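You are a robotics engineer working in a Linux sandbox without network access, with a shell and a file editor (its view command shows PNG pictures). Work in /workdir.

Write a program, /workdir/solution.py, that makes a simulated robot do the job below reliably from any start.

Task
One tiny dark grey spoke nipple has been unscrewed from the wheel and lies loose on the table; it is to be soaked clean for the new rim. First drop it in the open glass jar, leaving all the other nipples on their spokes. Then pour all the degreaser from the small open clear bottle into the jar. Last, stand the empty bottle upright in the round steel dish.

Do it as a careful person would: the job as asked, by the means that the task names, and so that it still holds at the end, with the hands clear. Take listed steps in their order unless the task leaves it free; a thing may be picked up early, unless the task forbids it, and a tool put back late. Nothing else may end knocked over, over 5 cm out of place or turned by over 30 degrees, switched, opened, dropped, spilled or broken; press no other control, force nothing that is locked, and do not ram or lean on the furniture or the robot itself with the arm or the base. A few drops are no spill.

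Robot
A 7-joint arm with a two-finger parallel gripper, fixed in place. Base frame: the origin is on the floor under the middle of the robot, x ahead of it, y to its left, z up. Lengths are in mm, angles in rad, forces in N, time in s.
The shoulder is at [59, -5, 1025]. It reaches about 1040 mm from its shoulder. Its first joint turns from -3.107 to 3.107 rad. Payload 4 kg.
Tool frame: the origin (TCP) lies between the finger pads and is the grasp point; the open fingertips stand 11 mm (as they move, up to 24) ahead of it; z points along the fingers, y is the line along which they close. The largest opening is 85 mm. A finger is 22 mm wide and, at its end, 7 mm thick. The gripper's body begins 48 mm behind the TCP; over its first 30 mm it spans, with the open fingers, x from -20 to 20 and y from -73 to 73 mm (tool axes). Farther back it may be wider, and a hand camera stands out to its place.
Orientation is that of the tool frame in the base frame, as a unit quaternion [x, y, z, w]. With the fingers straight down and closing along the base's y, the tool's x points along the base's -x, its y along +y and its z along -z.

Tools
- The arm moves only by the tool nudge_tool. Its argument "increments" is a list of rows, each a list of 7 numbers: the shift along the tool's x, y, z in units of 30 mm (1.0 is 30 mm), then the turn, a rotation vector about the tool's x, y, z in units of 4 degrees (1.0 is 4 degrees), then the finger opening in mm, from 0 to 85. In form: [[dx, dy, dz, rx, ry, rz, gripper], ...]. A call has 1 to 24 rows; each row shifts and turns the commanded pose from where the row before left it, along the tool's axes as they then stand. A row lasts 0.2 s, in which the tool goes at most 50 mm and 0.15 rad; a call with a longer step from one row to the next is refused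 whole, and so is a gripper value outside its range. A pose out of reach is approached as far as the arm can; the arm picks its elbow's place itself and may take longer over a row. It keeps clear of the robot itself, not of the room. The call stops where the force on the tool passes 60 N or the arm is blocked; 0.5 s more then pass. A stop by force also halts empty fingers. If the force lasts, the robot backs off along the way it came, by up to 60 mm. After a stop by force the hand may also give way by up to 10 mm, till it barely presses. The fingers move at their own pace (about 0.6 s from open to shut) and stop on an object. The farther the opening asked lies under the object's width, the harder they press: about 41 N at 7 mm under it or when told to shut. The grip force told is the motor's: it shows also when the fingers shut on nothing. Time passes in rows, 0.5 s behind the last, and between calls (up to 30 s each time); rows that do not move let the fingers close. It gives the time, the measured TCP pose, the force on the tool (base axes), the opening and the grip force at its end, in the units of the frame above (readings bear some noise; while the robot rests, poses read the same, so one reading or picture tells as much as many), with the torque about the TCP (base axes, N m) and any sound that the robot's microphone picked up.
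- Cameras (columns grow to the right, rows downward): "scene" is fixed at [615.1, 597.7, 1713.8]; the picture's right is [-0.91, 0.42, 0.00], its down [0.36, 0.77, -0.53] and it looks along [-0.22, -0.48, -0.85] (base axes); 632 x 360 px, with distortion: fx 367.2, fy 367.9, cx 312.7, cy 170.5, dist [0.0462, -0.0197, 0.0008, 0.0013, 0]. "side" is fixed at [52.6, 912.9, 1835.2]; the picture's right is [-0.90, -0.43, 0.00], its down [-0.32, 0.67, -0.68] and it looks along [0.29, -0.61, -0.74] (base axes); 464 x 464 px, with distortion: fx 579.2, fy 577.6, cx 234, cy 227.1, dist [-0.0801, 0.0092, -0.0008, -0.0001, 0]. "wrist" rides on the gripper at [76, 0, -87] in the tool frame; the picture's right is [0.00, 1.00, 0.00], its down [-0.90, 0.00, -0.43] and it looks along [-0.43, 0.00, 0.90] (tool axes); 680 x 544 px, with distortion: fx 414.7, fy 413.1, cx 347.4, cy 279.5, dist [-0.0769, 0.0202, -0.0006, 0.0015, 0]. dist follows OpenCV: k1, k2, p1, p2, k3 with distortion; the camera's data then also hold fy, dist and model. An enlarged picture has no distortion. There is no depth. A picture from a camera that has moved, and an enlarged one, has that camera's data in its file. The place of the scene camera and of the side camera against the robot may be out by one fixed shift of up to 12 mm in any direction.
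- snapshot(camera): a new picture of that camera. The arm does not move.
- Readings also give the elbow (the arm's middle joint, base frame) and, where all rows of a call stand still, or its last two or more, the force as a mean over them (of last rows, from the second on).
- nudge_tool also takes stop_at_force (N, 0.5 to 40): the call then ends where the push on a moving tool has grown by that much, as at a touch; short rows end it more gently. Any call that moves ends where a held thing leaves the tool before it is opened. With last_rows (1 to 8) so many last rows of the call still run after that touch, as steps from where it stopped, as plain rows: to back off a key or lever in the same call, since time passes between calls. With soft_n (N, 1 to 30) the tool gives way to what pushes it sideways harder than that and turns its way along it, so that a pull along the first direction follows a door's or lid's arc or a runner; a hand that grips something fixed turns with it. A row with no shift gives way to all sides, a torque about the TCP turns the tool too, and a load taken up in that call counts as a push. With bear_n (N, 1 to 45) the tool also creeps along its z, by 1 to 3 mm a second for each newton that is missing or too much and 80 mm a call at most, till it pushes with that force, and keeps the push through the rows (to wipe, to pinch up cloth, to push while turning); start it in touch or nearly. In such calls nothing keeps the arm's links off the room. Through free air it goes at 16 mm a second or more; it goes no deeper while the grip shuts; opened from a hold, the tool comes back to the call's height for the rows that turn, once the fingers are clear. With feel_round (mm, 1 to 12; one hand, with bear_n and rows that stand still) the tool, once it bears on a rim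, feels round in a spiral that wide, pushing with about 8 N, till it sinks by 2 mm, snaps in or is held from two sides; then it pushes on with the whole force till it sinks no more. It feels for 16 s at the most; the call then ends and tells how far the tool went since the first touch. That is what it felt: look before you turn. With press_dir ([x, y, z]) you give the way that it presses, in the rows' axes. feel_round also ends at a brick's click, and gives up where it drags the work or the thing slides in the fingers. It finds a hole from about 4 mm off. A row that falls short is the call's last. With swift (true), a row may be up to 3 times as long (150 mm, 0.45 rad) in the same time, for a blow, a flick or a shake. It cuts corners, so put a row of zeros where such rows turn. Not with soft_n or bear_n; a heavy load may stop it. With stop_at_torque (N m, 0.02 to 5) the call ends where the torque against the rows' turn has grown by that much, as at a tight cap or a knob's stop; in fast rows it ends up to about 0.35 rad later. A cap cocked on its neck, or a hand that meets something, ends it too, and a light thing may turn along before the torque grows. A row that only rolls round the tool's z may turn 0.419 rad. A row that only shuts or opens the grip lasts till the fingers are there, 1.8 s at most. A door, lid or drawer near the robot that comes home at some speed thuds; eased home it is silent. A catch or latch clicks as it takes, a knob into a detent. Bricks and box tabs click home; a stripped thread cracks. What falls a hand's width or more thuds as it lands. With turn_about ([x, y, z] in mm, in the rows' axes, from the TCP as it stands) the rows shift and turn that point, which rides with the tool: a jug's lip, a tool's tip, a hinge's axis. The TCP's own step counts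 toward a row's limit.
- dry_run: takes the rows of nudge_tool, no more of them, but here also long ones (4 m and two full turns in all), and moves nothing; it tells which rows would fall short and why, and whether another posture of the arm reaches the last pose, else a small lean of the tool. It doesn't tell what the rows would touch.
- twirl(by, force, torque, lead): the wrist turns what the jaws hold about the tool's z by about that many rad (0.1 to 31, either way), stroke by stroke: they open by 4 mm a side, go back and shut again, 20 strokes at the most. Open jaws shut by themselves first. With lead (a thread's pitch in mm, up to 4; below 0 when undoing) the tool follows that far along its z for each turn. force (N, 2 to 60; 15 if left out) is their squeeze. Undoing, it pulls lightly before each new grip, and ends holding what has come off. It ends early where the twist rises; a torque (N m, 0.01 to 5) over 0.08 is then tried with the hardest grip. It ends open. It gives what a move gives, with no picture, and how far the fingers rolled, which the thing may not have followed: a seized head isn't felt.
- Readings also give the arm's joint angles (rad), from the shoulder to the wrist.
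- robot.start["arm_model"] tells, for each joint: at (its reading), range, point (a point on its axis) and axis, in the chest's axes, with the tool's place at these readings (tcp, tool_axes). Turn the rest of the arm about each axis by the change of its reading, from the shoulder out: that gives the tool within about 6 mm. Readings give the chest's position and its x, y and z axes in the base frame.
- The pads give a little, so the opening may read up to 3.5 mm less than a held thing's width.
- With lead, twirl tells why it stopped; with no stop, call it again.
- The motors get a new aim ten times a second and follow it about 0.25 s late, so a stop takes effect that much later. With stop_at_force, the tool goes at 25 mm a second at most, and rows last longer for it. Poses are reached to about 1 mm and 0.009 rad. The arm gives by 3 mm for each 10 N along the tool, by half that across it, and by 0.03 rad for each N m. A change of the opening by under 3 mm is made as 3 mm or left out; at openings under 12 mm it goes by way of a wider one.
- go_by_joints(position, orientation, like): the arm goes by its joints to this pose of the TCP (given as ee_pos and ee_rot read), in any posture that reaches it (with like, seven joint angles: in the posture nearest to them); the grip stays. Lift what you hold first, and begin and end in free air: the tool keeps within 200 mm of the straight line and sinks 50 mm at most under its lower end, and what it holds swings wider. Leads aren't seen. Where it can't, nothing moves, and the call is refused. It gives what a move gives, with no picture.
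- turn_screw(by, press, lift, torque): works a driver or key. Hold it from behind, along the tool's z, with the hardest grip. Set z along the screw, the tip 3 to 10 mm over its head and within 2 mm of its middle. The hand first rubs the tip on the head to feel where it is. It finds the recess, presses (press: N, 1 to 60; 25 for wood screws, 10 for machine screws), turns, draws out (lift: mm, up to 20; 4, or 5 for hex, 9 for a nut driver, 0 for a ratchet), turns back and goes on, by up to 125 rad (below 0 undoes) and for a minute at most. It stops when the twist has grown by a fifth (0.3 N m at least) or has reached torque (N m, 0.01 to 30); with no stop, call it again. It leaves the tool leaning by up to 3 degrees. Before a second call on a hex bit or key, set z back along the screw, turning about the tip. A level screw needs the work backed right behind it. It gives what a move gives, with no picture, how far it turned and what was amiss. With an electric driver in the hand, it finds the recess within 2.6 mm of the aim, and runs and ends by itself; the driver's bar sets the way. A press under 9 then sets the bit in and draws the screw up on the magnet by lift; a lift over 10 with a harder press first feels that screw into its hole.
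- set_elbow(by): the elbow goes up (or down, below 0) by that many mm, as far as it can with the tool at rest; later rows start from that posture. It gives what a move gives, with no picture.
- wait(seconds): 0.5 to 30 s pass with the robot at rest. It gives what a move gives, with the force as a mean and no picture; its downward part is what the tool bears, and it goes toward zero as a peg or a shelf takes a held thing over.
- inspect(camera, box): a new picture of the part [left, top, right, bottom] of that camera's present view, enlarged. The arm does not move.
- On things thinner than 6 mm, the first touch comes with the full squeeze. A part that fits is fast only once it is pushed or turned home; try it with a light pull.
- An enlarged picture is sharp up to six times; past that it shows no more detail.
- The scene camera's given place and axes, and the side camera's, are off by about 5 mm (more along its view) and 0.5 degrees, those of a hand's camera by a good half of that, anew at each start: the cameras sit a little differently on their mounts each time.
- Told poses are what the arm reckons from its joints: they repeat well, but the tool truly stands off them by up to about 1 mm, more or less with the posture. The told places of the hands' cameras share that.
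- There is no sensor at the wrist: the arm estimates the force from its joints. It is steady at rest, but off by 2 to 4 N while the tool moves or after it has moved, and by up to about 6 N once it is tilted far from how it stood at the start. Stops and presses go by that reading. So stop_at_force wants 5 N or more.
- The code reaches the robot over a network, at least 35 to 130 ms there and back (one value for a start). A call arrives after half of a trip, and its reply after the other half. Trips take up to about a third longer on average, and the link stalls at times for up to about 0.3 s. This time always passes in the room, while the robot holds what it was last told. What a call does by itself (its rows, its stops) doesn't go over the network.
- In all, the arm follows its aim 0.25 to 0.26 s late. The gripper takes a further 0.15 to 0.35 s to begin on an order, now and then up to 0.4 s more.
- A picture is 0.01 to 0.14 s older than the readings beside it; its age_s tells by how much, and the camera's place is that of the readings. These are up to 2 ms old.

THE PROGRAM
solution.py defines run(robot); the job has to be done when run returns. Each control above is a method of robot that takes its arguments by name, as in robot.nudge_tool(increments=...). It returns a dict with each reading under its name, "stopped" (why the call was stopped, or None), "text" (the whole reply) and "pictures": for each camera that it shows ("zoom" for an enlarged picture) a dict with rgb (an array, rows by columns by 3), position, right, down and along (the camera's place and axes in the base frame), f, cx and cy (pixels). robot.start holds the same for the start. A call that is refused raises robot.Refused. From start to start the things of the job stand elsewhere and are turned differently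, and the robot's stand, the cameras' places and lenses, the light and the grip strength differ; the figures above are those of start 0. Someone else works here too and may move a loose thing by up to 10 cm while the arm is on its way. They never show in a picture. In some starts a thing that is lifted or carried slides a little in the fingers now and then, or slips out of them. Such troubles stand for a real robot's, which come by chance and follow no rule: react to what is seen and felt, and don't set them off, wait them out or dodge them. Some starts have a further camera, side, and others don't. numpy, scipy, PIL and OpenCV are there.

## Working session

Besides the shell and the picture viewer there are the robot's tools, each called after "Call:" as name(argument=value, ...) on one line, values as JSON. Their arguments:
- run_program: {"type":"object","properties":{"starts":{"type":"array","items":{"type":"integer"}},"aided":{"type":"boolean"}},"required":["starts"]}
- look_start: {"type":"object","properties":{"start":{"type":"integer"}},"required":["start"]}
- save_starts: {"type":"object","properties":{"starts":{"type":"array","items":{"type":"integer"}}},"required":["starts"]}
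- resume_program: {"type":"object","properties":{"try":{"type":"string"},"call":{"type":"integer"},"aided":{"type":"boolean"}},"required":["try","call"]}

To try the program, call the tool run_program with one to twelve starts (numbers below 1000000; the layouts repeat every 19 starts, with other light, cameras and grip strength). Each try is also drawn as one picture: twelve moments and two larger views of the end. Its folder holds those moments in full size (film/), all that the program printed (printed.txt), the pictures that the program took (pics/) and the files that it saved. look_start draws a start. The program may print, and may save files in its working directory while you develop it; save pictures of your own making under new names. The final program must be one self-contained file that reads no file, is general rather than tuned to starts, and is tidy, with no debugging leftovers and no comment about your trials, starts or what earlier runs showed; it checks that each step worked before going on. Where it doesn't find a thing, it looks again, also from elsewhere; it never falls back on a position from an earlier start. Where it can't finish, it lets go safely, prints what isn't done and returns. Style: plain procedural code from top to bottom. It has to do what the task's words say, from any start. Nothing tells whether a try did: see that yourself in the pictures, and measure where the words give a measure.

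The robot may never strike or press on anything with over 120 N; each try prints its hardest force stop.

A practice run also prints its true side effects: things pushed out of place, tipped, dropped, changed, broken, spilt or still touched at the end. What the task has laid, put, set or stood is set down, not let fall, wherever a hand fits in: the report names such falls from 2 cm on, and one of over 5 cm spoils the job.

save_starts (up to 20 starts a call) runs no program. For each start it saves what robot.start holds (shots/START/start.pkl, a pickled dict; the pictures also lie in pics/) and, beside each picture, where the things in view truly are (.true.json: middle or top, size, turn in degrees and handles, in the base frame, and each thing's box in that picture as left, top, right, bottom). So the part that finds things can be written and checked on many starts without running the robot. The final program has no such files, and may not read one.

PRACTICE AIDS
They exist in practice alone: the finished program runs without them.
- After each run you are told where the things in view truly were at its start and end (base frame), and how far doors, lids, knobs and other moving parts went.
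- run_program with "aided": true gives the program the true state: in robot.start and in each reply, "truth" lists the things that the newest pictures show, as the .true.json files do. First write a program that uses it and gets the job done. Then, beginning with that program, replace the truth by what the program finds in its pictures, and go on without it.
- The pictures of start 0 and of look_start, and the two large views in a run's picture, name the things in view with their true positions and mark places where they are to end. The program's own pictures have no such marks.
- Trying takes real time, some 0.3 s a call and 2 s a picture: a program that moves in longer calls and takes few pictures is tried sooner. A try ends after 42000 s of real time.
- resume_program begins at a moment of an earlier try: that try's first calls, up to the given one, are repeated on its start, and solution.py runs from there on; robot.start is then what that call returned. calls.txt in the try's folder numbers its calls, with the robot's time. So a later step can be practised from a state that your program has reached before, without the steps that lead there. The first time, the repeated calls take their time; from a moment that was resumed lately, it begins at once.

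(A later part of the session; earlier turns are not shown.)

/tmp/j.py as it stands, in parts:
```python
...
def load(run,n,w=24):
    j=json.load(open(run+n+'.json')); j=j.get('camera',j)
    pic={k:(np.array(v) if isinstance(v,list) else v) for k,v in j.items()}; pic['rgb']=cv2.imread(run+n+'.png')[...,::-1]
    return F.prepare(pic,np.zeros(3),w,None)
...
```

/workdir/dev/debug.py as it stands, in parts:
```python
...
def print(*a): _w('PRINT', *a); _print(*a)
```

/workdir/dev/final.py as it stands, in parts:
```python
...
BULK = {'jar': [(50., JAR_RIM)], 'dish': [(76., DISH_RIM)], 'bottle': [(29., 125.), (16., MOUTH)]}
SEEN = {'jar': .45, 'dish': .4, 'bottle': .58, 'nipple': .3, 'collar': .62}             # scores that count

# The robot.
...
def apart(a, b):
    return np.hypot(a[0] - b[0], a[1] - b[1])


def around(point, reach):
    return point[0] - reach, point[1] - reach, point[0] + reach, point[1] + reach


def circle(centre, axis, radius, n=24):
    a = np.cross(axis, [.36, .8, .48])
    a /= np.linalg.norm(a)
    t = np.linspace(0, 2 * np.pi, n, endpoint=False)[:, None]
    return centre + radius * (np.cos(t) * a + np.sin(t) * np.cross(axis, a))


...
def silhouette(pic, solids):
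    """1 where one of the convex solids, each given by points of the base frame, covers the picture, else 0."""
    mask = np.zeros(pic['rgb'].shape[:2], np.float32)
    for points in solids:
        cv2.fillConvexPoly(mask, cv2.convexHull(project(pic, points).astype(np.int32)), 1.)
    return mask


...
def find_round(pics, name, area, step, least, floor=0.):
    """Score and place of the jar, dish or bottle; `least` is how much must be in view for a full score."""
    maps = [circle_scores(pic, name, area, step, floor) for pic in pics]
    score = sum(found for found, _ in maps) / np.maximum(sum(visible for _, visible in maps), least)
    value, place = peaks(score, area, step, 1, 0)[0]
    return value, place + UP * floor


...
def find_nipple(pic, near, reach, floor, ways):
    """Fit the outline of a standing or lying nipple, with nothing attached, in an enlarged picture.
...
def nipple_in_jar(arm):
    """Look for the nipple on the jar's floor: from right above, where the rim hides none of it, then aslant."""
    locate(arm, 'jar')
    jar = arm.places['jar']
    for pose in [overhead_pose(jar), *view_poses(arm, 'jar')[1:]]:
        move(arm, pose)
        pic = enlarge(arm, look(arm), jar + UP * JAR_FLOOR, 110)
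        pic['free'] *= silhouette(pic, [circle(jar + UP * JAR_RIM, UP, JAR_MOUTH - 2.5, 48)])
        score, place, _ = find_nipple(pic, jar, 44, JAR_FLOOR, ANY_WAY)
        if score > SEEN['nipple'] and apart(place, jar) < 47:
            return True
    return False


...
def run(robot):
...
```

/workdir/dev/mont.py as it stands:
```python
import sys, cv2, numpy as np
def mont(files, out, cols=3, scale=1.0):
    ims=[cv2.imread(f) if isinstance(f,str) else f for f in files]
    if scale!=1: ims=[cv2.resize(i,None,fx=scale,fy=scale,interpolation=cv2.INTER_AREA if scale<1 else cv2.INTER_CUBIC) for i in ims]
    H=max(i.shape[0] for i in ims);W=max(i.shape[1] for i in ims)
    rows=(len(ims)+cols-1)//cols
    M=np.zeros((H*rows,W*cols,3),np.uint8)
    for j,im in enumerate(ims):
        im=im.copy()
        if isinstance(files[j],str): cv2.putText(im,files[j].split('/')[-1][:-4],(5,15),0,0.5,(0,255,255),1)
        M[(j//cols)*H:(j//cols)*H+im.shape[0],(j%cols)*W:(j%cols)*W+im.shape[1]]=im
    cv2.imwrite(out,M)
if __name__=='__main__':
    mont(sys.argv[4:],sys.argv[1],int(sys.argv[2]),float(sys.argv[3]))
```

Call:
run_program(starts=[122,125,126,128,129,130,132,133], aided=false)

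```text
start 122: the program ran to its end; ended at 210 s after 114 calls; force stops 0; side effects: none; picture: runs/027_start122/film.png
truly, at the start (base frame, mm): spoke nipple middle [486.0, 221.0, 757.0], turned 156.0 degrees; glass jar middle [492.0, -23.0, 801.0], turned 19.0 degrees; bottle of degreaser middle [449.0, -266.0, 829.0], turned -147.0 degrees; nipple dish top [527.0, 555.0, 764.0], turned 33.0 degrees
truly, at the end (base frame, mm): spoke nipple middle [492.0, -24.0, 761.0], turned 122.0 degrees; glass jar middle [492.0, -23.0, 801.0], turned 19.0 degrees; bottle of degreaser middle [530.0, 548.0, 843.0], turned -93.0 degrees; nipple dish top [527.0, 555.0, 764.0], turned 33.0 degrees; steel parts dish middle [527.0, 555.0, 771.0], turned 33.0 degrees; spoke 2 anticlockwise of the valve hole middle [827.0, 333.0, 862.0], turned to -0.0 degrees (shut 0.0, open 25.0); spoke 1 anticlockwise of the valve hole middle [833.0, 369.0, 825.0], turned to -0.0 degrees (shut 0.0, open 25.0); spoke 28 anticlockwise of the valve hole middle [853.0, 389.0, 846.0], turned to -0.0 degrees (shut 0.0, open 25.0); spoke 4 anticlockwise of the valve hole middle [828.0, 317.0, 867.0], turned to -0.0 degrees (shut 0.0, open 25.0); spoke 27 anticlockwise of the valve hole middle [843.0, 382.0, 822.0], turned to -0.0 degrees (shut 0.0, open 25.0); spoke 3 anticlockwise of the valve hole middle [821.0, 308.0, 842.0], turned to -0.0 degrees (shut 0.0, open 25.0); spoke 26 anticlockwise of the valve hole middle [864.0, 398.0, 838.0], turned to -0.0 degrees (shut 0.0, open 25.0); spoke 5 anticlockwise of the valve hole middle [824.0, 292.0, 842.0], turned to 0.0 degrees (shut 0.0, open 25.0)
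truly, parts that move: spoke 4 anticlockwise of the valve hole turns from 0 (shut) to 25 (open) degrees: -0 at the start, -0 to -0 on the way, -0 at the end; spoke 2 anticlockwise of the valve hole turns from 0 (shut) to 25 (open) degrees: -0 at the start, -0 to -0 on the way, -0 at the end; spoke 3 anticlockwise of the valve hole turns from 0 (shut) to 25 (open) degrees: -0 at the start, -0 to -0 on the way, -0 at the end; spoke 5 anticlockwise of the valve hole turns from 0 (shut) to 25 (open) degrees: 0 at the start, 0 to 0 on the way, 0 at the end; spoke 6 anticlockwise of the valve hole turns from 0 (shut) to 25 (open) degrees: -0 at the start, -0 to -0 on the way, -0 at the end; spoke 1 anticlockwise of the valve hole turns from 0 (shut) to 25 (open) degrees: -0 at the start, -0 to -0 on the way, -0 at the end; spoke 8 anticlockwise of the valve hole turns from 0 (shut) to 25 (open) degrees: 0 at the start, 0 to 0 on the way, 0 at the end; spoke 28 anticlockwise of the valve hole turns from 0 (shut) to 25 (open) degrees: -0 at the start, -0 to -0 on the way, -0 at the end
EMPTY jar -> False ['jar 0.20', 'jar 0.10', 'jar 0.14']
['t 0.55(-90)', 't 0.56(-90)', 't 0.56(-90)', 't 0.54(-90)', 'jar 0.76']
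Done: the nipple soaks in the jar and the empty bottle stands in the dish.

start 125: the program ran to its end; ended at 209 s after 114 calls; force stops 0; side effects: none; picture: runs/027_start125/film.png
truly, at the start (base frame, mm): spoke nipple middle [644.0, 139.0, 757.0], turned -88.0 degrees; glass jar middle [697.0, -62.0, 801.0], turned 62.0 degrees; bottle of degreaser middle [574.0, -160.0, 829.0], turned 114.0 degrees; nipple dish top [568.0, 487.0, 764.0], turned 37.0 degrees; steel parts dish middle [568.0, 487.0, 771.0], turned 37.0 degrees
truly, at the end (base frame, mm): spoke nipple middle [697.0, -62.0, 761.0], turned -167.0 degrees; glass jar middle [697.0, -62.0, 801.0], turned 62.0 degrees; bottle of degreaser middle [567.0, 477.0, 843.0], turned 150.0 degrees; nipple dish top [568.0, 487.0, 764.0], turned 37.0 degrees; steel parts dish middle [568.0, 487.0, 771.0], turned 37.0 degrees; spoke nipple middle [821.0, 392.0, 853.0], turned 23.0 degrees; spoke 2 anticlockwise of the valve hole middle [877.0, 333.0, 862.0], turned to -0.0 degrees (shut 0.0, open 25.0); spoke 4 anticlockwise of the valve hole middle [878.0, 317.0, 867.0], turned to -0.0 degrees (shut 0.0, open 25.0); spoke 3 anticlockwise of the valve hole middle [871.0, 308.0, 842.0], turned to -0.0 degrees (shut 0.0, open 25.0); spoke 1 anticlockwise of the valve hole middle [883.0, 369.0, 825.0], turned to -0.0 degrees (shut 0.0, open 25.0); spoke 28 anticlockwise of the valve hole middle [903.0, 389.0, 846.0], turned to -0.0 degrees (shut 0.0, open 25.0); spoke 5 anticlockwise of the valve hole middle [874.0, 292.0, 842.0], turned to 0.0 degrees (shut 0.0, open 25.0); spoke 27 anticlockwise of the valve hole middle [893.0, 382.0, 822.0], turned to -0.0 degrees (shut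 0.0, open 25.0); spoke 26 anticlockwise of the valve hole middle [914.0, 398.0, 838.0], turned to -0.0 degrees (shut 0.0, open 25.0)
truly, parts that move: spoke 4 anticlockwise of the valve hole turns from 0 (shut) to 25 (open) degrees: -0 at the start, -0 to -0 on the way, -0 at the end; spoke 2 anticlockwise of the valve hole turns from 0 (shut) to 25 (open) degrees: -0 at the start, -0 to -0 on the way, -0 at the end; spoke 3 anticlockwise of the valve hole turns from 0 (shut) to 25 (open) degrees: -0 at the start, -0 to -0 on the way, -0 at the end; spoke 5 anticlockwise of the valve hole turns from 0 (shut) to 25 (open) degrees: 0 at the start, 0 to 0 on the way, 0 at the end; spoke 6 anticlockwise of the valve hole turns from 0 (shut) to 25 (open) degrees: -0 at the start, -0 to -0 on the way, -0 at the end; spoke 1 anticlockwise of the valve hole turns from 0 (shut) to 25 (open) degrees: -0 at the start, -0 to -0 on the way, -0 at the end; spoke 8 anticlockwise of the valve hole turns from 0 (shut) to 25 (open) degrees: 0 at the start, 0 to 0 on the way, 0 at the end; spoke 7 anticlockwise of the valve hole turns from 0 (shut) to 25 (open) degrees: 0 at the start, 0 to 0 on the way, 0 at the end
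EMPTY jar -> False ['jar 0.25', 'jar 0.23', 'jar 0.25']
['t 0.76(-90)', 't 0.61(-90)', 't 0.57(-90)', 't 0.55(-90)', 'jar 0.70']
Done: the nipple soaks in the jar and the empty bottle stands in the dish.

start 126: the program ran to its end; ended at 209 s after 114 calls; force stops 0; side effects: none; picture: runs/027_start126/film.png
truly, at the start (base frame, mm): spoke nipple middle [613.0, 79.0, 757.0], turned -60.0 degrees; glass jar middle [506.0, 51.0, 801.0], turned -6.0 degrees; bottle of degreaser middle [611.0, 2.0, 829.0], turned 180.0 degrees; nipple dish top [584.0, 447.0, 764.0], turned -90.0 degrees
truly, at the end (base frame, mm): spoke nipple middle [504.0, 50.0, 761.0], turned -104.0 degrees; glass jar middle [506.0, 51.0, 801.0], turned -6.0 degrees; bottle of degreaser middle [579.0, 444.0, 843.0], turned -169.0 degrees; nipple dish top [584.0, 447.0, 764.0], turned -90.0 degrees; steel parts dish middle [584.0, 447.0, 771.0], turned -90.0 degrees; spoke 2 anticlockwise of the valve hole middle [877.0, 383.0, 862.0], turned to -0.0 degrees (shut 0.0, open 25.0); spoke 4 anticlockwise of the valve hole middle [878.0, 368.0, 867.0], turned to -0.0 degrees (shut 0.0, open 25.0); spoke 3 anticlockwise of the valve hole middle [871.0, 358.0, 842.0], turned to -0.0 degrees (shut 0.0, open 25.0); spoke 28 anticlockwise of the valve hole middle [903.0, 440.0, 846.0], turned to -0.0 degrees (shut 0.0, open 25.0); spoke 27 anticlockwise of the valve hole middle [892.0, 432.0, 822.0], turned to -0.0 degrees (shut 0.0, open 25.0); spoke 6 anticlockwise of the valve hole middle [905.0, 309.0, 867.0], turned to -0.0 degrees (shut 0.0, open 25.0); spoke 26 anticlockwise of the valve hole middle [914.0, 449.0, 838.0], turned to -0.0 degrees (shut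 0.0, open 25.0); spoke 8 anticlockwise of the valve hole middle [918.0, 300.0, 868.0], turned to 0.0 degrees (shut 0.0, open 25.0); spoke 7 anticlockwise of the valve hole middle [914.0, 292.0, 842.0], turned to 0.0 degrees (shut 0.0, open 25.0); spoke 9 anticlockwise of the valve hole middle [928.0, 285.0, 836.0], turned to 0.0 degrees (shut 0.0, open 25.0)
truly, parts that move: spoke 4 anticlockwise of the valve hole turns from 0 (shut) to 25 (open) degrees: -0 at the start, -0 to -0 on the way, -0 at the end; spoke 2 anticlockwise of the valve hole turns from 0 (shut) to 25 (open) degrees: -0 at the start, -0 to -0 on the way, -0 at the end; spoke 6 anticlockwise of the valve hole turns from 0 (shut) to 25 (open) degrees: -0 at the start, -0 to -0 on the way, -0 at the end; spoke 8 anticlockwise of the valve hole turns from 0 (shut) to 25 (open) degrees: 0 at the start, 0 to 0 on the way, 0 at the end; spoke 27 anticlockwise of the valve hole turns from 0 (shut) to 25 (open) degrees: -0 at the start, -0 to -0 on the way, -0 at the end; spoke 28 anticlockwise of the valve hole turns from 0 (shut) to 25 (open) degrees: -0 at the start, -0 to -0 on the way, -0 at the end; spoke 26 anticlockwise of the valve hole turns from 0 (shut) to 25 (open) degrees: -0 at the start, -0 to -0 on the way, -0 at the end; spoke 7 anticlockwise of the valve hole turns from 0 (shut) to 25 (open) degrees: 0 at the start, 0 to 0 on the way, 0 at the end
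EMPTY jar -> False ['jar 0.29', 'jar 0.11', 'jar 0.10']
['t 0.75(-90)', 't 0.63(-90)', 't 0.64(-90)', 't 0.53(-90)', 'jar 0.66']
Done: the nipple soaks in the jar and the empty bottle stands in the dish.

start 128: the program ran to its end; ended at 197 s after 117 calls; force stops 0; side effects: none; picture: runs/027_start128/film.png
truly, at the start (base frame, mm): spoke nipple middle [510.0, 333.0, 757.0], turned -75.0 degrees; glass jar middle [517.0, 151.0, 801.0], turned -65.0 degrees; bottle of degreaser middle [613.0, -19.0, 829.0], turned 164.0 degrees; nipple dish top [557.0, 551.0, 764.0], turned 97.0 degrees
truly, at the end (base frame, mm): spoke nipple middle [515.0, 148.0, 761.0], turned -82.0 degrees; glass jar middle [517.0, 151.0, 801.0], turned -65.0 degrees; bottle of degreaser middle [558.0, 541.0, 843.0], turned -157.0 degrees; nipple dish top [557.0, 551.0, 764.0], turned 97.0 degrees; steel parts dish middle [557.0, 551.0, 771.0], turned 97.0 degrees; spoke nipple middle [761.0, 409.0, 863.0], turned 43.0 degrees; spoke 2 anticlockwise of the valve hole middle [827.0, 383.0, 862.0], turned to -0.0 degrees (shut 0.0, open 25.0); spoke 4 anticlockwise of the valve hole middle [828.0, 367.0, 867.0], turned to -0.0 degrees (shut 0.0, open 25.0); spoke 3 anticlockwise of the valve hole middle [821.0, 358.0, 842.0], turned to -0.0 degrees (shut 0.0, open 25.0); spoke 1 anticlockwise of the valve hole middle [833.0, 419.0, 825.0], turned to -0.0 degrees (shut 0.0, open 25.0); spoke nipple middle [841.0, 513.0, 819.0], turned 44.0 degrees; spoke 28 anticlockwise of the valve hole middle [853.0, 439.0, 846.0], turned to -0.0 degrees (shut 0.0, open 25.0); spoke 27 anticlockwise of the valve hole middle [843.0, 432.0, 822.0], turned to -0.0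 degrees (shut 0.0, open 25.0); spoke 5 anticlockwise of the valve hole middle [824.0, 342.0, 842.0], turned to 0.0 degrees (shut 0.0, open 25.0); spoke 26 anticlockwise of the valve hole middle [864.0, 448.0, 838.0], turned to -0.0 degrees (shut 0.0, open 25.0); spoke nipple middle [873.0, 523.0, 807.0], turned 19.0 degrees
truly, parts that move: spoke 6 anticlockwise of the valve hole turns from 0 (shut) to 25 (open) degrees: -0 at the start, -0 to -0 on the way, -0 at the end; spoke 8 anticlockwise of the valve hole turns from 0 (shut) to 25 (open) degrees: 0 at the start, 0 to 0 on the way, 0 at the end; spoke 5 anticlockwise of the valve hole turns from 0 (shut) to 25 (open) degrees: 0 at the start, 0 to 0 on the way, 0 at the end; spoke 7 anticlockwise of the valve hole turns from 0 (shut) to 25 (open) degrees: 0 at the start, 0 to 0 on the way, 0 at the end; spoke 4 anticlockwise of the valve hole turns from 0 (shut) to 25 (open) degrees: -0 at the start, -0 to -0 on the way, -0 at the end; spoke 3 anticlockwise of the valve hole turns from 0 (shut) to 25 (open) degrees: -0 at the start, -0 to -0 on the way, -0 at the end; spoke 9 anticlockwise of the valve hole turns from 0 (shut) to 25 (open) degrees: 0 at the start, 0 to 0 on the way, 0 at the end; spoke 2 anticlockwise of the valve hole turns from 0 (shut) to 25 (open) degrees: -0 at the start, -0 to -0 on the way, -0 at the end
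EMPTY jar -> False ['jar 0.14', 'jar 0.15', 'jar 0.12']
['t 0.68(90)', 't 0.55(-90)', 't 0.59(-90)', 't 0.48(-90)', 't 0.51(-90)', 'jar 0.59']
Done: the nipple soaks in the jar and the empty bottle stands in the dish.

start 129: the program ran to its end; ended at 204 s after 114 calls; force stops 0; side effects: none; picture: runs/027_start129/film.png
truly, at the start (base frame, mm): spoke nipple middle [514.0, 195.0, 757.0], turned 12.0 degrees; glass jar middle [476.0, 72.0, 801.0], turned 17.0 degrees; bottle of degreaser middle [489.0, -69.0, 829.0], turned 137.0 degrees; nipple dish top [481.0, 381.0, 764.0], turned -32.0 degrees
truly, at the end (base frame, mm): spoke nipple middle [475.0, 62.0, 757.0], turned 21.0 degrees; glass jar middle [476.0, 72.0, 801.0], turned 17.0 degrees; bottle of degreaser middle [482.0, 377.0, 843.0], turned 168.0 degrees; nipple dish top [481.0, 381.0, 764.0], turned -32.0 degrees; steel parts dish middle [481.0, 381.0, 771.0], turned -32.0 degrees; spoke nipple middle [713.0, 340.0, 875.0], turned 37.0 degrees; spoke nipple middle [711.0, 409.0, 863.0], turned 43.0 degrees; spoke nipple middle [724.0, 306.0, 878.0], turned 32.0 degrees; spoke nipple middle [744.0, 276.0, 878.0], turned 32.0 degrees; spoke 4 anticlockwise of the valve hole middle [778.0, 367.0, 867.0], turned to -0.0 degrees (shut 0.0, open 25.0); spoke 2 anticlockwise of the valve hole middle [777.0, 383.0, 862.0], turned to -0.0 degrees (shut 0.0, open 25.0); spoke nipple middle [768.0, 250.0, 875.0], turned 35.0 degrees; spoke 3 anticlockwise of the valve hole middle [771.0, 358.0, 842.0], turned to -0.0 degrees (shut 0.0, open 25.0); spoke 5 anticlockwise of the valve hole middle [774.0, 342.0, 842.0], turned to 0.0 degrees (shut 0.0, open 25.0); spoke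 6 anticlockwise of the valve hole middle [805.0, 309.0, 867.0], turned to -0.0 degrees (shut 0.0, open 25.0); spoke 1 anticlockwise of the valve hole middle [783.0, 419.0, 825.0], turned to -0.0 degrees (shut 0.0, open 25.0)
truly, parts that move: spoke 2 anticlockwise of the valve hole turns from 0 (shut) to 25 (open) degrees: -0 at the start, -0 to -0 on the way, -0 at the end; spoke 4 anticlockwise of the valve hole turns from 0 (shut) to 25 (open) degrees: -0 at the start, -0 to -0 on the way, -0 at the end; spoke 3 anticlockwise of the valve hole turns from 0 (shut) to 25 (open) degrees: -0 at the start, -0 to -0 on the way, -0 at the end; spoke 5 anticlockwise of the valve hole turns from 0 (shut) to 25 (open) degrees: 0 at the start, 0 to 0 on the way, 0 at the end; spoke 1 anticlockwise of the valve hole turns from 0 (shut) to 25 (open) degrees: -0 at the start, -0 to -0 on the way, -0 at the end; spoke 28 anticlockwise of the valve hole turns from 0 (shut) to 25 (open) degrees: -0 at the start, -0 to -0 on the way, -0 at the end; spoke 6 anticlockwise of the valve hole turns from 0 (shut) to 25 (open) degrees: -0 at the start, -0 to -0 on the way, -0 at the end; spoke 8 anticlockwise of the valve hole turns from 0 (shut) to 25 (open) degrees: 0 at the start, 0 to 0 on the way, 0 at the end
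EMPTY jar -> False ['jar 0.16', 'jar 0.15', 'jar 0.14']
['t 0.58(-90)', 't 0.56(-90)', 't 0.60(-90)', 't 0.47(-90)', 'jar 0.52']
Done: the nipple soaks in the jar and the empty bottle stands in the dish.

start 130: the program ran to its end; ended at 201 s after 114 calls; force stops 0; side effects: none; picture: runs/027_start130/film.png
truly, at the start (base frame, mm): spoke nipple middle [589.0, 55.0, 757.0], turned 140.0 degrees; glass jar middle [680.0, -41.0, 801.0], turned 104.0 degrees; bottle of degreaser middle [551.0, -255.0, 829.0], turned -124.0 degrees; nipple dish top [609.0, 459.0, 764.0], turned 5.0 degrees
truly, at the end (base frame, mm): spoke nipple middle [679.0, -43.0, 761.0], turned 158.0 degrees; glass jar middle [680.0, -41.0, 801.0], turned 104.0 degrees; bottle of degreaser middle [608.0, 451.0, 843.0], turned -75.0 degrees; nipple dish top [609.0, 459.0, 764.0], turned 5.0 degrees; steel parts dish middle [609.0, 459.0, 771.0], turned 5.0 degrees; spoke nipple middle [811.0, 409.0, 863.0], turned 43.0 degrees; spoke 2 anticlockwise of the valve hole middle [877.0, 383.0, 862.0], turned to -0.0 degrees (shut 0.0, open 25.0); spoke 4 anticlockwise of the valve hole middle [878.0, 367.0, 867.0], turned to -0.0 degrees (shut 0.0, open 25.0); spoke 3 anticlockwise of the valve hole middle [871.0, 358.0, 842.0], turned to -0.0 degrees (shut 0.0, open 25.0); spoke 5 anticlockwise of the valve hole middle [874.0, 342.0, 842.0], turned to 0.0 degrees (shut 0.0, open 25.0); spoke 1 anticlockwise of the valve hole middle [883.0, 419.0, 825.0], turned to -0.0 degrees (shut 0.0, open 25.0); spoke 28 anticlockwise of the valve hole middle [903.0, 439.0, 846.0], turned to -0.0 degrees (shut 0.0, open 25.0); spoke 27 anticlockwise of the valve hole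 middle [893.0, 432.0, 822.0], turned to -0.0 degrees (shut 0.0, open 25.0); spoke 6 anticlockwise of the valve hole middle [905.0, 309.0, 867.0], turned to -0.0 degrees (shut 0.0, open 25.0); spoke 26 anticlockwise of the valve hole middle [914.0, 448.0, 838.0], turned to -0.0 degrees (shut 0.0, open 25.0); spoke 8 anticlockwise of the valve hole middle [918.0, 299.0, 868.0], turned to 0.0 degrees (shut 0.0, open 25.0)
truly, parts that move: spoke 4 anticlockwise of the valve hole turns from 0 (shut) to 25 (open) degrees: -0 at the start, -0 to -0 on the way, -0 at the end; spoke 2 anticlockwise of the valve hole turns from 0 (shut) to 25 (open) degrees: -0 at the start, -0 to -0 on the way, -0 at the end; spoke 3 anticlockwise of the valve hole turns from 0 (shut) to 25 (open) degrees: -0 at the start, -0 to -0 on the way, -0 at the end; spoke 5 anticlockwise of the valve hole turns from 0 (shut) to 25 (open) degrees: 0 at the start, 0 to 0 on the way, 0 at the end; spoke 6 anticlockwise of the valve hole turns from 0 (shut) to 25 (open) degrees: -0 at the start, -0 to -0 on the way, -0 at the end; spoke 8 anticlockwise of the valve hole turns from 0 (shut) to 25 (open) degrees: 0 at the start, 0 to 0 on the way, 0 at the end; spoke 1 anticlockwise of the valve hole turns from 0 (shut) to 25 (open) degrees: -0 at the start, -0 to -0 on the way, -0 at the end; spoke 27 anticlockwise of the valve hole turns from 0 (shut) to 25 (open) degrees: -0 at the start, -0 to -0 on the way, -0 at the end
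EMPTY jar -> False ['jar 0.13', 'jar 0.18', 'jar 0.16']
['t 0.50(-90)', 't 0.48(-90)', 't 0.53(-90)', 't 0.48(-90)', 'jar 0.56']
Done: the nipple soaks in the jar and the empty bottle stands in the dish.

start 132: the program ran to its end; ended at 201 s after 114 calls; force stops 0; side effects: none; picture: runs/027_start132/film.png
truly, at the start (base frame, mm): spoke nipple middle [550.0, 216.0, 757.0], turned 2.0 degrees; glass jar middle [494.0, 98.0, 801.0], turned -63.0 degrees; bottle of degreaser middle [681.0, 109.0, 829.0], turned -74.0 degrees; nipple dish top [481.0, 556.0, 764.0], turned -149.0 degrees; steel parts dish middle [481.0, 556.0, 771.0], turned -149.0 degrees
truly, at the end (base frame, mm): spoke nipple middle [495.0, 99.0, 761.0], turned -10.0 degrees; glass jar middle [494.0, 98.0, 801.0], turned -63.0 degrees; bottle of degreaser middle [483.0, 547.0, 843.0], turned -52.0 degrees; nipple dish top [481.0, 556.0, 764.0], turned -149.0 degrees; steel parts dish middle [481.0, 556.0, 771.0], turned -149.0 degrees; spoke 2 anticlockwise of the valve hole middle [827.0, 433.0, 862.0], turned to -0.0 degrees (shut 0.0, open 25.0); spoke 4 anticlockwise of the valve hole middle [828.0, 417.0, 867.0], turned to -0.0 degrees (shut 0.0, open 25.0); spoke 3 anticlockwise of the valve hole middle [821.0, 408.0, 842.0], turned to -0.0 degrees (shut 0.0, open 25.0); spoke 5 anticlockwise of the valve hole middle [824.0, 392.0, 842.0], turned to 0.0 degrees (shut 0.0, open 25.0); spoke 1 anticlockwise of the valve hole middle [833.0, 469.0, 825.0], turned to -0.0 degrees (shut 0.0, open 25.0); spoke 28 anticlockwise of the valve hole middle [853.0, 489.0, 846.0], turned to -0.0 degrees (shut 0.0, open 25.0); spoke 27 anticlockwise of the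 valve hole middle [843.0, 482.0, 822.0], turned to -0.0 degrees (shut 0.0, open 25.0)
truly, parts that move: spoke 4 anticlockwise of the valve hole turns from 0 (shut) to 25 (open) degrees: -0 at the start, -0 to -0 on the way, -0 at the end; spoke 5 anticlockwise of the valve hole turns from 0 (shut) to 25 (open) degrees: 0 at the start, 0 to 0 on the way, 0 at the end; spoke 2 anticlockwise of the valve hole turns from 0 (shut) to 25 (open) degrees: -0 at the start, -0 to -0 on the way, -0 at the end; spoke 3 anticlockwise of the valve hole turns from 0 (shut) to 25 (open) degrees: -0 at the start, -0 to -0 on the way, -0 at the end; spoke 6 anticlockwise of the valve hole turns from 0 (shut) to 25 (open) degrees: -0 at the start, -0 to -0 on the way, -0 at the end; spoke 8 anticlockwise of the valve hole turns from 0 (shut) to 25 (open) degrees: 0 at the start, 0 to 0 on the way, 0 at the end; spoke 7 anticlockwise of the valve hole turns from 0 (shut) to 25 (open) degrees: 0 at the start, 0 to 0 on the way, 0 at the end; spoke 9 anticlockwise of the valve hole turns from 0 (shut) to 25 (open) degrees: 0 at the start, 0 to 0 on the way, 0 at the end
EMPTY jar -> False ['jar 0.16', 'jar 0.14', 'jar 0.13']
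['t 0.63(-90)', 't 0.56(-90)', 't 0.57(-90)', 't 0.52(-90)', 'jar 0.71']
Done: the nipple soaks in the jar and the empty bottle stands in the dish.

start 133: the program ran to its end; ended at 200 s after 114 calls; force stops 0; side effects: none; picture: runs/027_start133/film.png
truly, at the start (base frame, mm): spoke nipple middle [629.0, 246.0, 757.0], turned 134.0 degrees; glass jar middle [580.0, 149.0, 801.0], turned 30.0 degrees; bottle of degreaser middle [516.0, -186.0, 829.0], turned -73.0 degrees; nipple dish top [519.0, 421.0, 764.0], turned 142.0 degrees
truly, at the end (base frame, mm): spoke nipple middle [616.0, 146.0, 757.0], turned -37.0 degrees; glass jar middle [580.0, 149.0, 801.0], turned 30.0 degrees; bottle of degreaser middle [522.0, 418.0, 843.0], turned -13.0 degrees; nipple dish top [519.0, 421.0, 764.0], turned 142.0 degrees; steel parts dish middle [519.0, 421.0, 771.0], turned 142.0 degrees; spoke 4 anticlockwise of the valve hole middle [828.0, 367.0, 867.0], turned to -0.0 degrees (shut 0.0, open 25.0); spoke 2 anticlockwise of the valve hole middle [827.0, 383.0, 862.0], turned to -0.0 degrees (shut 0.0, open 25.0); spoke 3 anticlockwise of the valve hole middle [821.0, 358.0, 842.0], turned to -0.0 degrees (shut 0.0, open 25.0); spoke 5 anticlockwise of the valve hole middle [824.0, 342.0, 842.0], turned to 0.0 degrees (shut 0.0, open 25.0); spoke 6 anticlockwise of the valve hole middle [855.0, 309.0, 867.0], turned to -0.0 degrees (shut 0.0, open 25.0); spoke 28 anticlockwise of the valve hole middle [853.0, 439.0, 846.0], turned to -0.0 degrees (shut 0.0, open 25.0); spoke 27 anticlockwise of the valve hole middle [843.0, 432.0, 822.0], turned to -0.0 degrees (shut 0.0, open 25.0); spoke 8 anticlockwise of the valve hole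 middle [868.0, 299.0, 868.0], turned to 0.0 degrees (shut 0.0, open 25.0); spoke 26 anticlockwise of the valve hole middle [864.0, 448.0, 838.0], turned to -0.0 degrees (shut 0.0, open 25.0); spoke 7 anticlockwise of the valve hole middle [864.0, 292.0, 842.0], turned to 0.0 degrees (shut 0.0, open 25.0); spoke 9 anticlockwise of the valve hole middle [878.0, 284.0, 836.0], turned to 0.0 degrees (shut 0.0, open 25.0)
truly, parts that move: spoke 6 anticlockwise of the valve hole turns from 0 (shut) to 25 (open) degrees: -0 at the start, -0 to -0 on the way, -0 at the end; spoke 8 anticlockwise of the valve hole turns from 0 (shut) to 25 (open) degrees: 0 at the start, 0 to 0 on the way, 0 at the end; spoke 5 anticlockwise of the valve hole turns from 0 (shut) to 25 (open) degrees: 0 at the start, 0 to 0 on the way, 0 at the end; spoke 7 anticlockwise of the valve hole turns from 0 (shut) to 25 (open) degrees: 0 at the start, 0 to 0 on the way, 0 at the end; spoke 4 anticlockwise of the valve hole turns from 0 (shut) to 25 (open) degrees: -0 at the start, -0 to -0 on the way, -0 at the end; spoke 3 anticlockwise of the valve hole turns from 0 (shut) to 25 (open) degrees: -0 at the start, -0 to -0 on the way, -0 at the end; spoke 9 anticlockwise of the valve hole turns from 0 (shut) to 25 (open) degrees: 0 at the start, 0 to 0 on the way, 0 at the end; spoke 2 anticlockwise of the valve hole turns from 0 (shut) to 25 (open) degrees: -0 at the start, -0 to -0 on the way, -0 at the end
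EMPTY jar -> False ['jar 0.12', 'jar 0.25', 'jar 0.11']
['t 0.69(-90)', 't 0.56(-90)', 't 0.56(-90)', 't 0.49(-90)', 'jar 0.56']
Done: the nipple soaks in the jar and the empty bottle stands in the dish.
```

```bash
cd /workdir && cp dev/final.py solution.py && cat > /tmp/k.py <<'E'
import sys,glob,os,numpy as np
sys.path.insert(0,'/workdir/dev'); sys.path.insert(0,'/tmp')
import final as F
from j import load
from multiprocessing import Pool
def one(run):
    zs=sorted(glob.glob(run+'/pics/*_zoom.png')); n=os.path.basename(zs[-1])[:-4]
    w='%03d_wrist'%(int(n[:3])-1); wp=load(run+'/pics/',w,20)
    z=load(run+'/pics/',n,20)
    c=z['position']+z['along']*(754-z['position'][2])/z['along'][2]
    s,jar=F.find_round([wp],'jar',F.around(c,40),1.,.5)
    z['free']*=F.silhouette(z,[F.circle(jar+F.UP*F.JAR_RIM,F.UP,F.JAR_MOUTH-2.5,48)])
    sc,p,way=F.find_nipple(z,jar,44,F.JAR_FLOOR,F.ANY_WAY)
    return round(sc,2),run[-3:],round(F.apart(p,jar))
runs=[r for k in ('022','024','025') for r in sorted(glob.glob('/workdir/runs/%s_*'%k))]
with Pool(3) as P: print(sorted(P.map(one,runs)))
E
python /tmp/k.py
```

```text
[(0.0, '100', 66), (0.0, '102', 66), (0.0, '103', 66), (0.0, '105', 66), (0.0, '107', 66), (0.0, '109', 66), (0.0, '110', 66), (0.0, '113', 66), (0.0, '115', 66), (0.0, '116', 66), (0.0, '118', 66), (0.0, '119', 66), (0.0, '121', 66), (0.0, '122', 66), (0.0, '124', 66), (0.0, '126', 66), (0.0, '128', 66), (0.0, '129', 66), (0.0, '132', 66), (0.0, '133', 66), (0.21, '112', 50), (0.35, '120', 13), (0.37, '117', 46), (0.45, '114', 17), (0.5, '106', 20), (0.51, '130', 16), (0.58, '123', 6), (0.59, '108', 22), (0.66, '111', 6), (0.68, '131', 14), (0.7, '101', 18), (0.7, '104', 9), (0.7, '127', 5), (0.71, '125', 5)]
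```

```bash
cd /workdir && python - <<'E'
s=open('/tmp/k.py').read()
s=s.replace("c=z['position']+z['along']*(754-z['position'][2])/z['along'][2]","h,w_=z['rgb'].shape[:2]; d=z['along']+z['right']*(w_/2-z['cx'])/z['f']+z['down']*(h/2-z['cy'])/z['f']; c=z['position']+d*(754-z['position'][2])/d[2]")
open('/tmp/k.py','w').write(s)
E
python /tmp/k.py
```

```text
[(0.11, '126', 41), (0.34, '120', 23), (0.38, '129', 13), (0.4, '117', 31), (0.42, '133', 1), (0.43, '100', 18), (0.45, '107', 1), (0.45, '114', 2), (0.47, '119', 1), (0.47, '128', 2), (0.48, '105', 2), (0.49, '118', 1), (0.5, '130', 18), (0.51, '106', 15), (0.54, '122', 1), (0.55, '121', 22), (0.56, '116', 14), (0.57, '110', 12), (0.58, '123', 2), (0.6, '108', 16), (0.6, '115', 1), (0.6, '132', 22), (0.63, '102', 7), (0.63, '112', 33), (0.64, '113', 1), (0.66, '111', 1), (0.67, '109', 25), (0.68, '131', 1), (0.69, '104', 1), (0.69, '124', 14), (0.7, '101', 1), (0.7, '125', 2), (0.7, '127', 1), (0.72, '103', 8)]
```

```bash
cd /workdir && python - <<'E'
s=open('dev/final.py').read()
def rep(a,b):
    global s
    assert s.count(a)==1,a
    s=s.replace(a,b)
rep("""SEEN = {'jar': .45, 'dish': .4, 'bottle': .58, 'nipple': .3, 'collar': .62}             # scores that count
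""","""SEEN = {'jar': .45, 'dish': .4, 'bottle': .58, 'collar': .62,                            # scores that count
        'nipple': .3, 'nipple in jar': .38}
""")
rep("if score > SEEN['nipple'] and apart(place, jar) < 47:","if score > SEEN['nipple in jar'] and apart(place, jar) < 47:")
open('dev/final.py','w').write(s)
E
cp dev/final.py solution.py && cp dev/final.py dev/final_v7.py && python -m py_compile solution.py && diff dev/final_v6.py solution.py; awk 'length>120' solution.py | wc -l; grep -n -i "hook\|debug\|open(" solution.py; tail -5 solution.py
```

```text
26c26,27
< ANY_WAY = [(0, -90.), (0, 90.), *((heading, LYING) for heading in range(0, 360, 12))]
---
> STANDING = [(0, -90.), (0, 90.)]
> ANY_WAY = STANDING + [(heading, LYING) for heading in range(0, 360, 12)]
32c33,34
< SEEN = {'jar': .45, 'dish': .4, 'bottle': .58, 'nipple': .3, 'collar': .62}             # scores that count
---
> SEEN = {'jar': .45, 'dish': .4, 'bottle': .58, 'collar': .62,                            # scores that count
>         'nipple': .3, 'nipple in jar': .38}
153a156,161
> def overhead_pose(place):
>     """The easiest pose that has the camera right above a place."""
>     return min((pose_with(CAMERA_AT, place + UP * 330, bearing(place) + turn, 98 - CAMERA_LEAN)
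>                 for turn in range(0, 91, 15)), key=strain)
> 
> 
729c737
<     """Look down into the jar, from up to three sides, for the nipple on its floor."""
---
>     """Look for the nipple on the jar's floor: from right above, where the rim hides none of it, then aslant."""
732c740
<     for pose in view_poses(arm, 'jar'):
---
>     for pose in [overhead_pose(jar), *view_poses(arm, 'jar')[1:]]:
737c745
<         if score > SEEN['nipple'] and apart(place, jar) < 47:
---
>         if score > SEEN['nipple in jar'] and apart(place, jar) < 47:
751a760
>     ways = [way] if way[1] == LYING else STANDING          # from above, head up and head down look alike
768c777
<         if not sight_nipple(arm, pic, arm.places['nipple'], [way]) and height > low:
---
>         if not sight_nipple(arm, pic, arm.places['nipple'], ways) and height > low:
0
        if not persist(arm, step, ATTEMPTS):
            persist(arm, give_up, 2)
            print('Not done:', '; '.join(words for _, words in steps[number:]))
            return
    print('Done: the nipple soaks in the jar and the empty bottle stands in the dish.')
```

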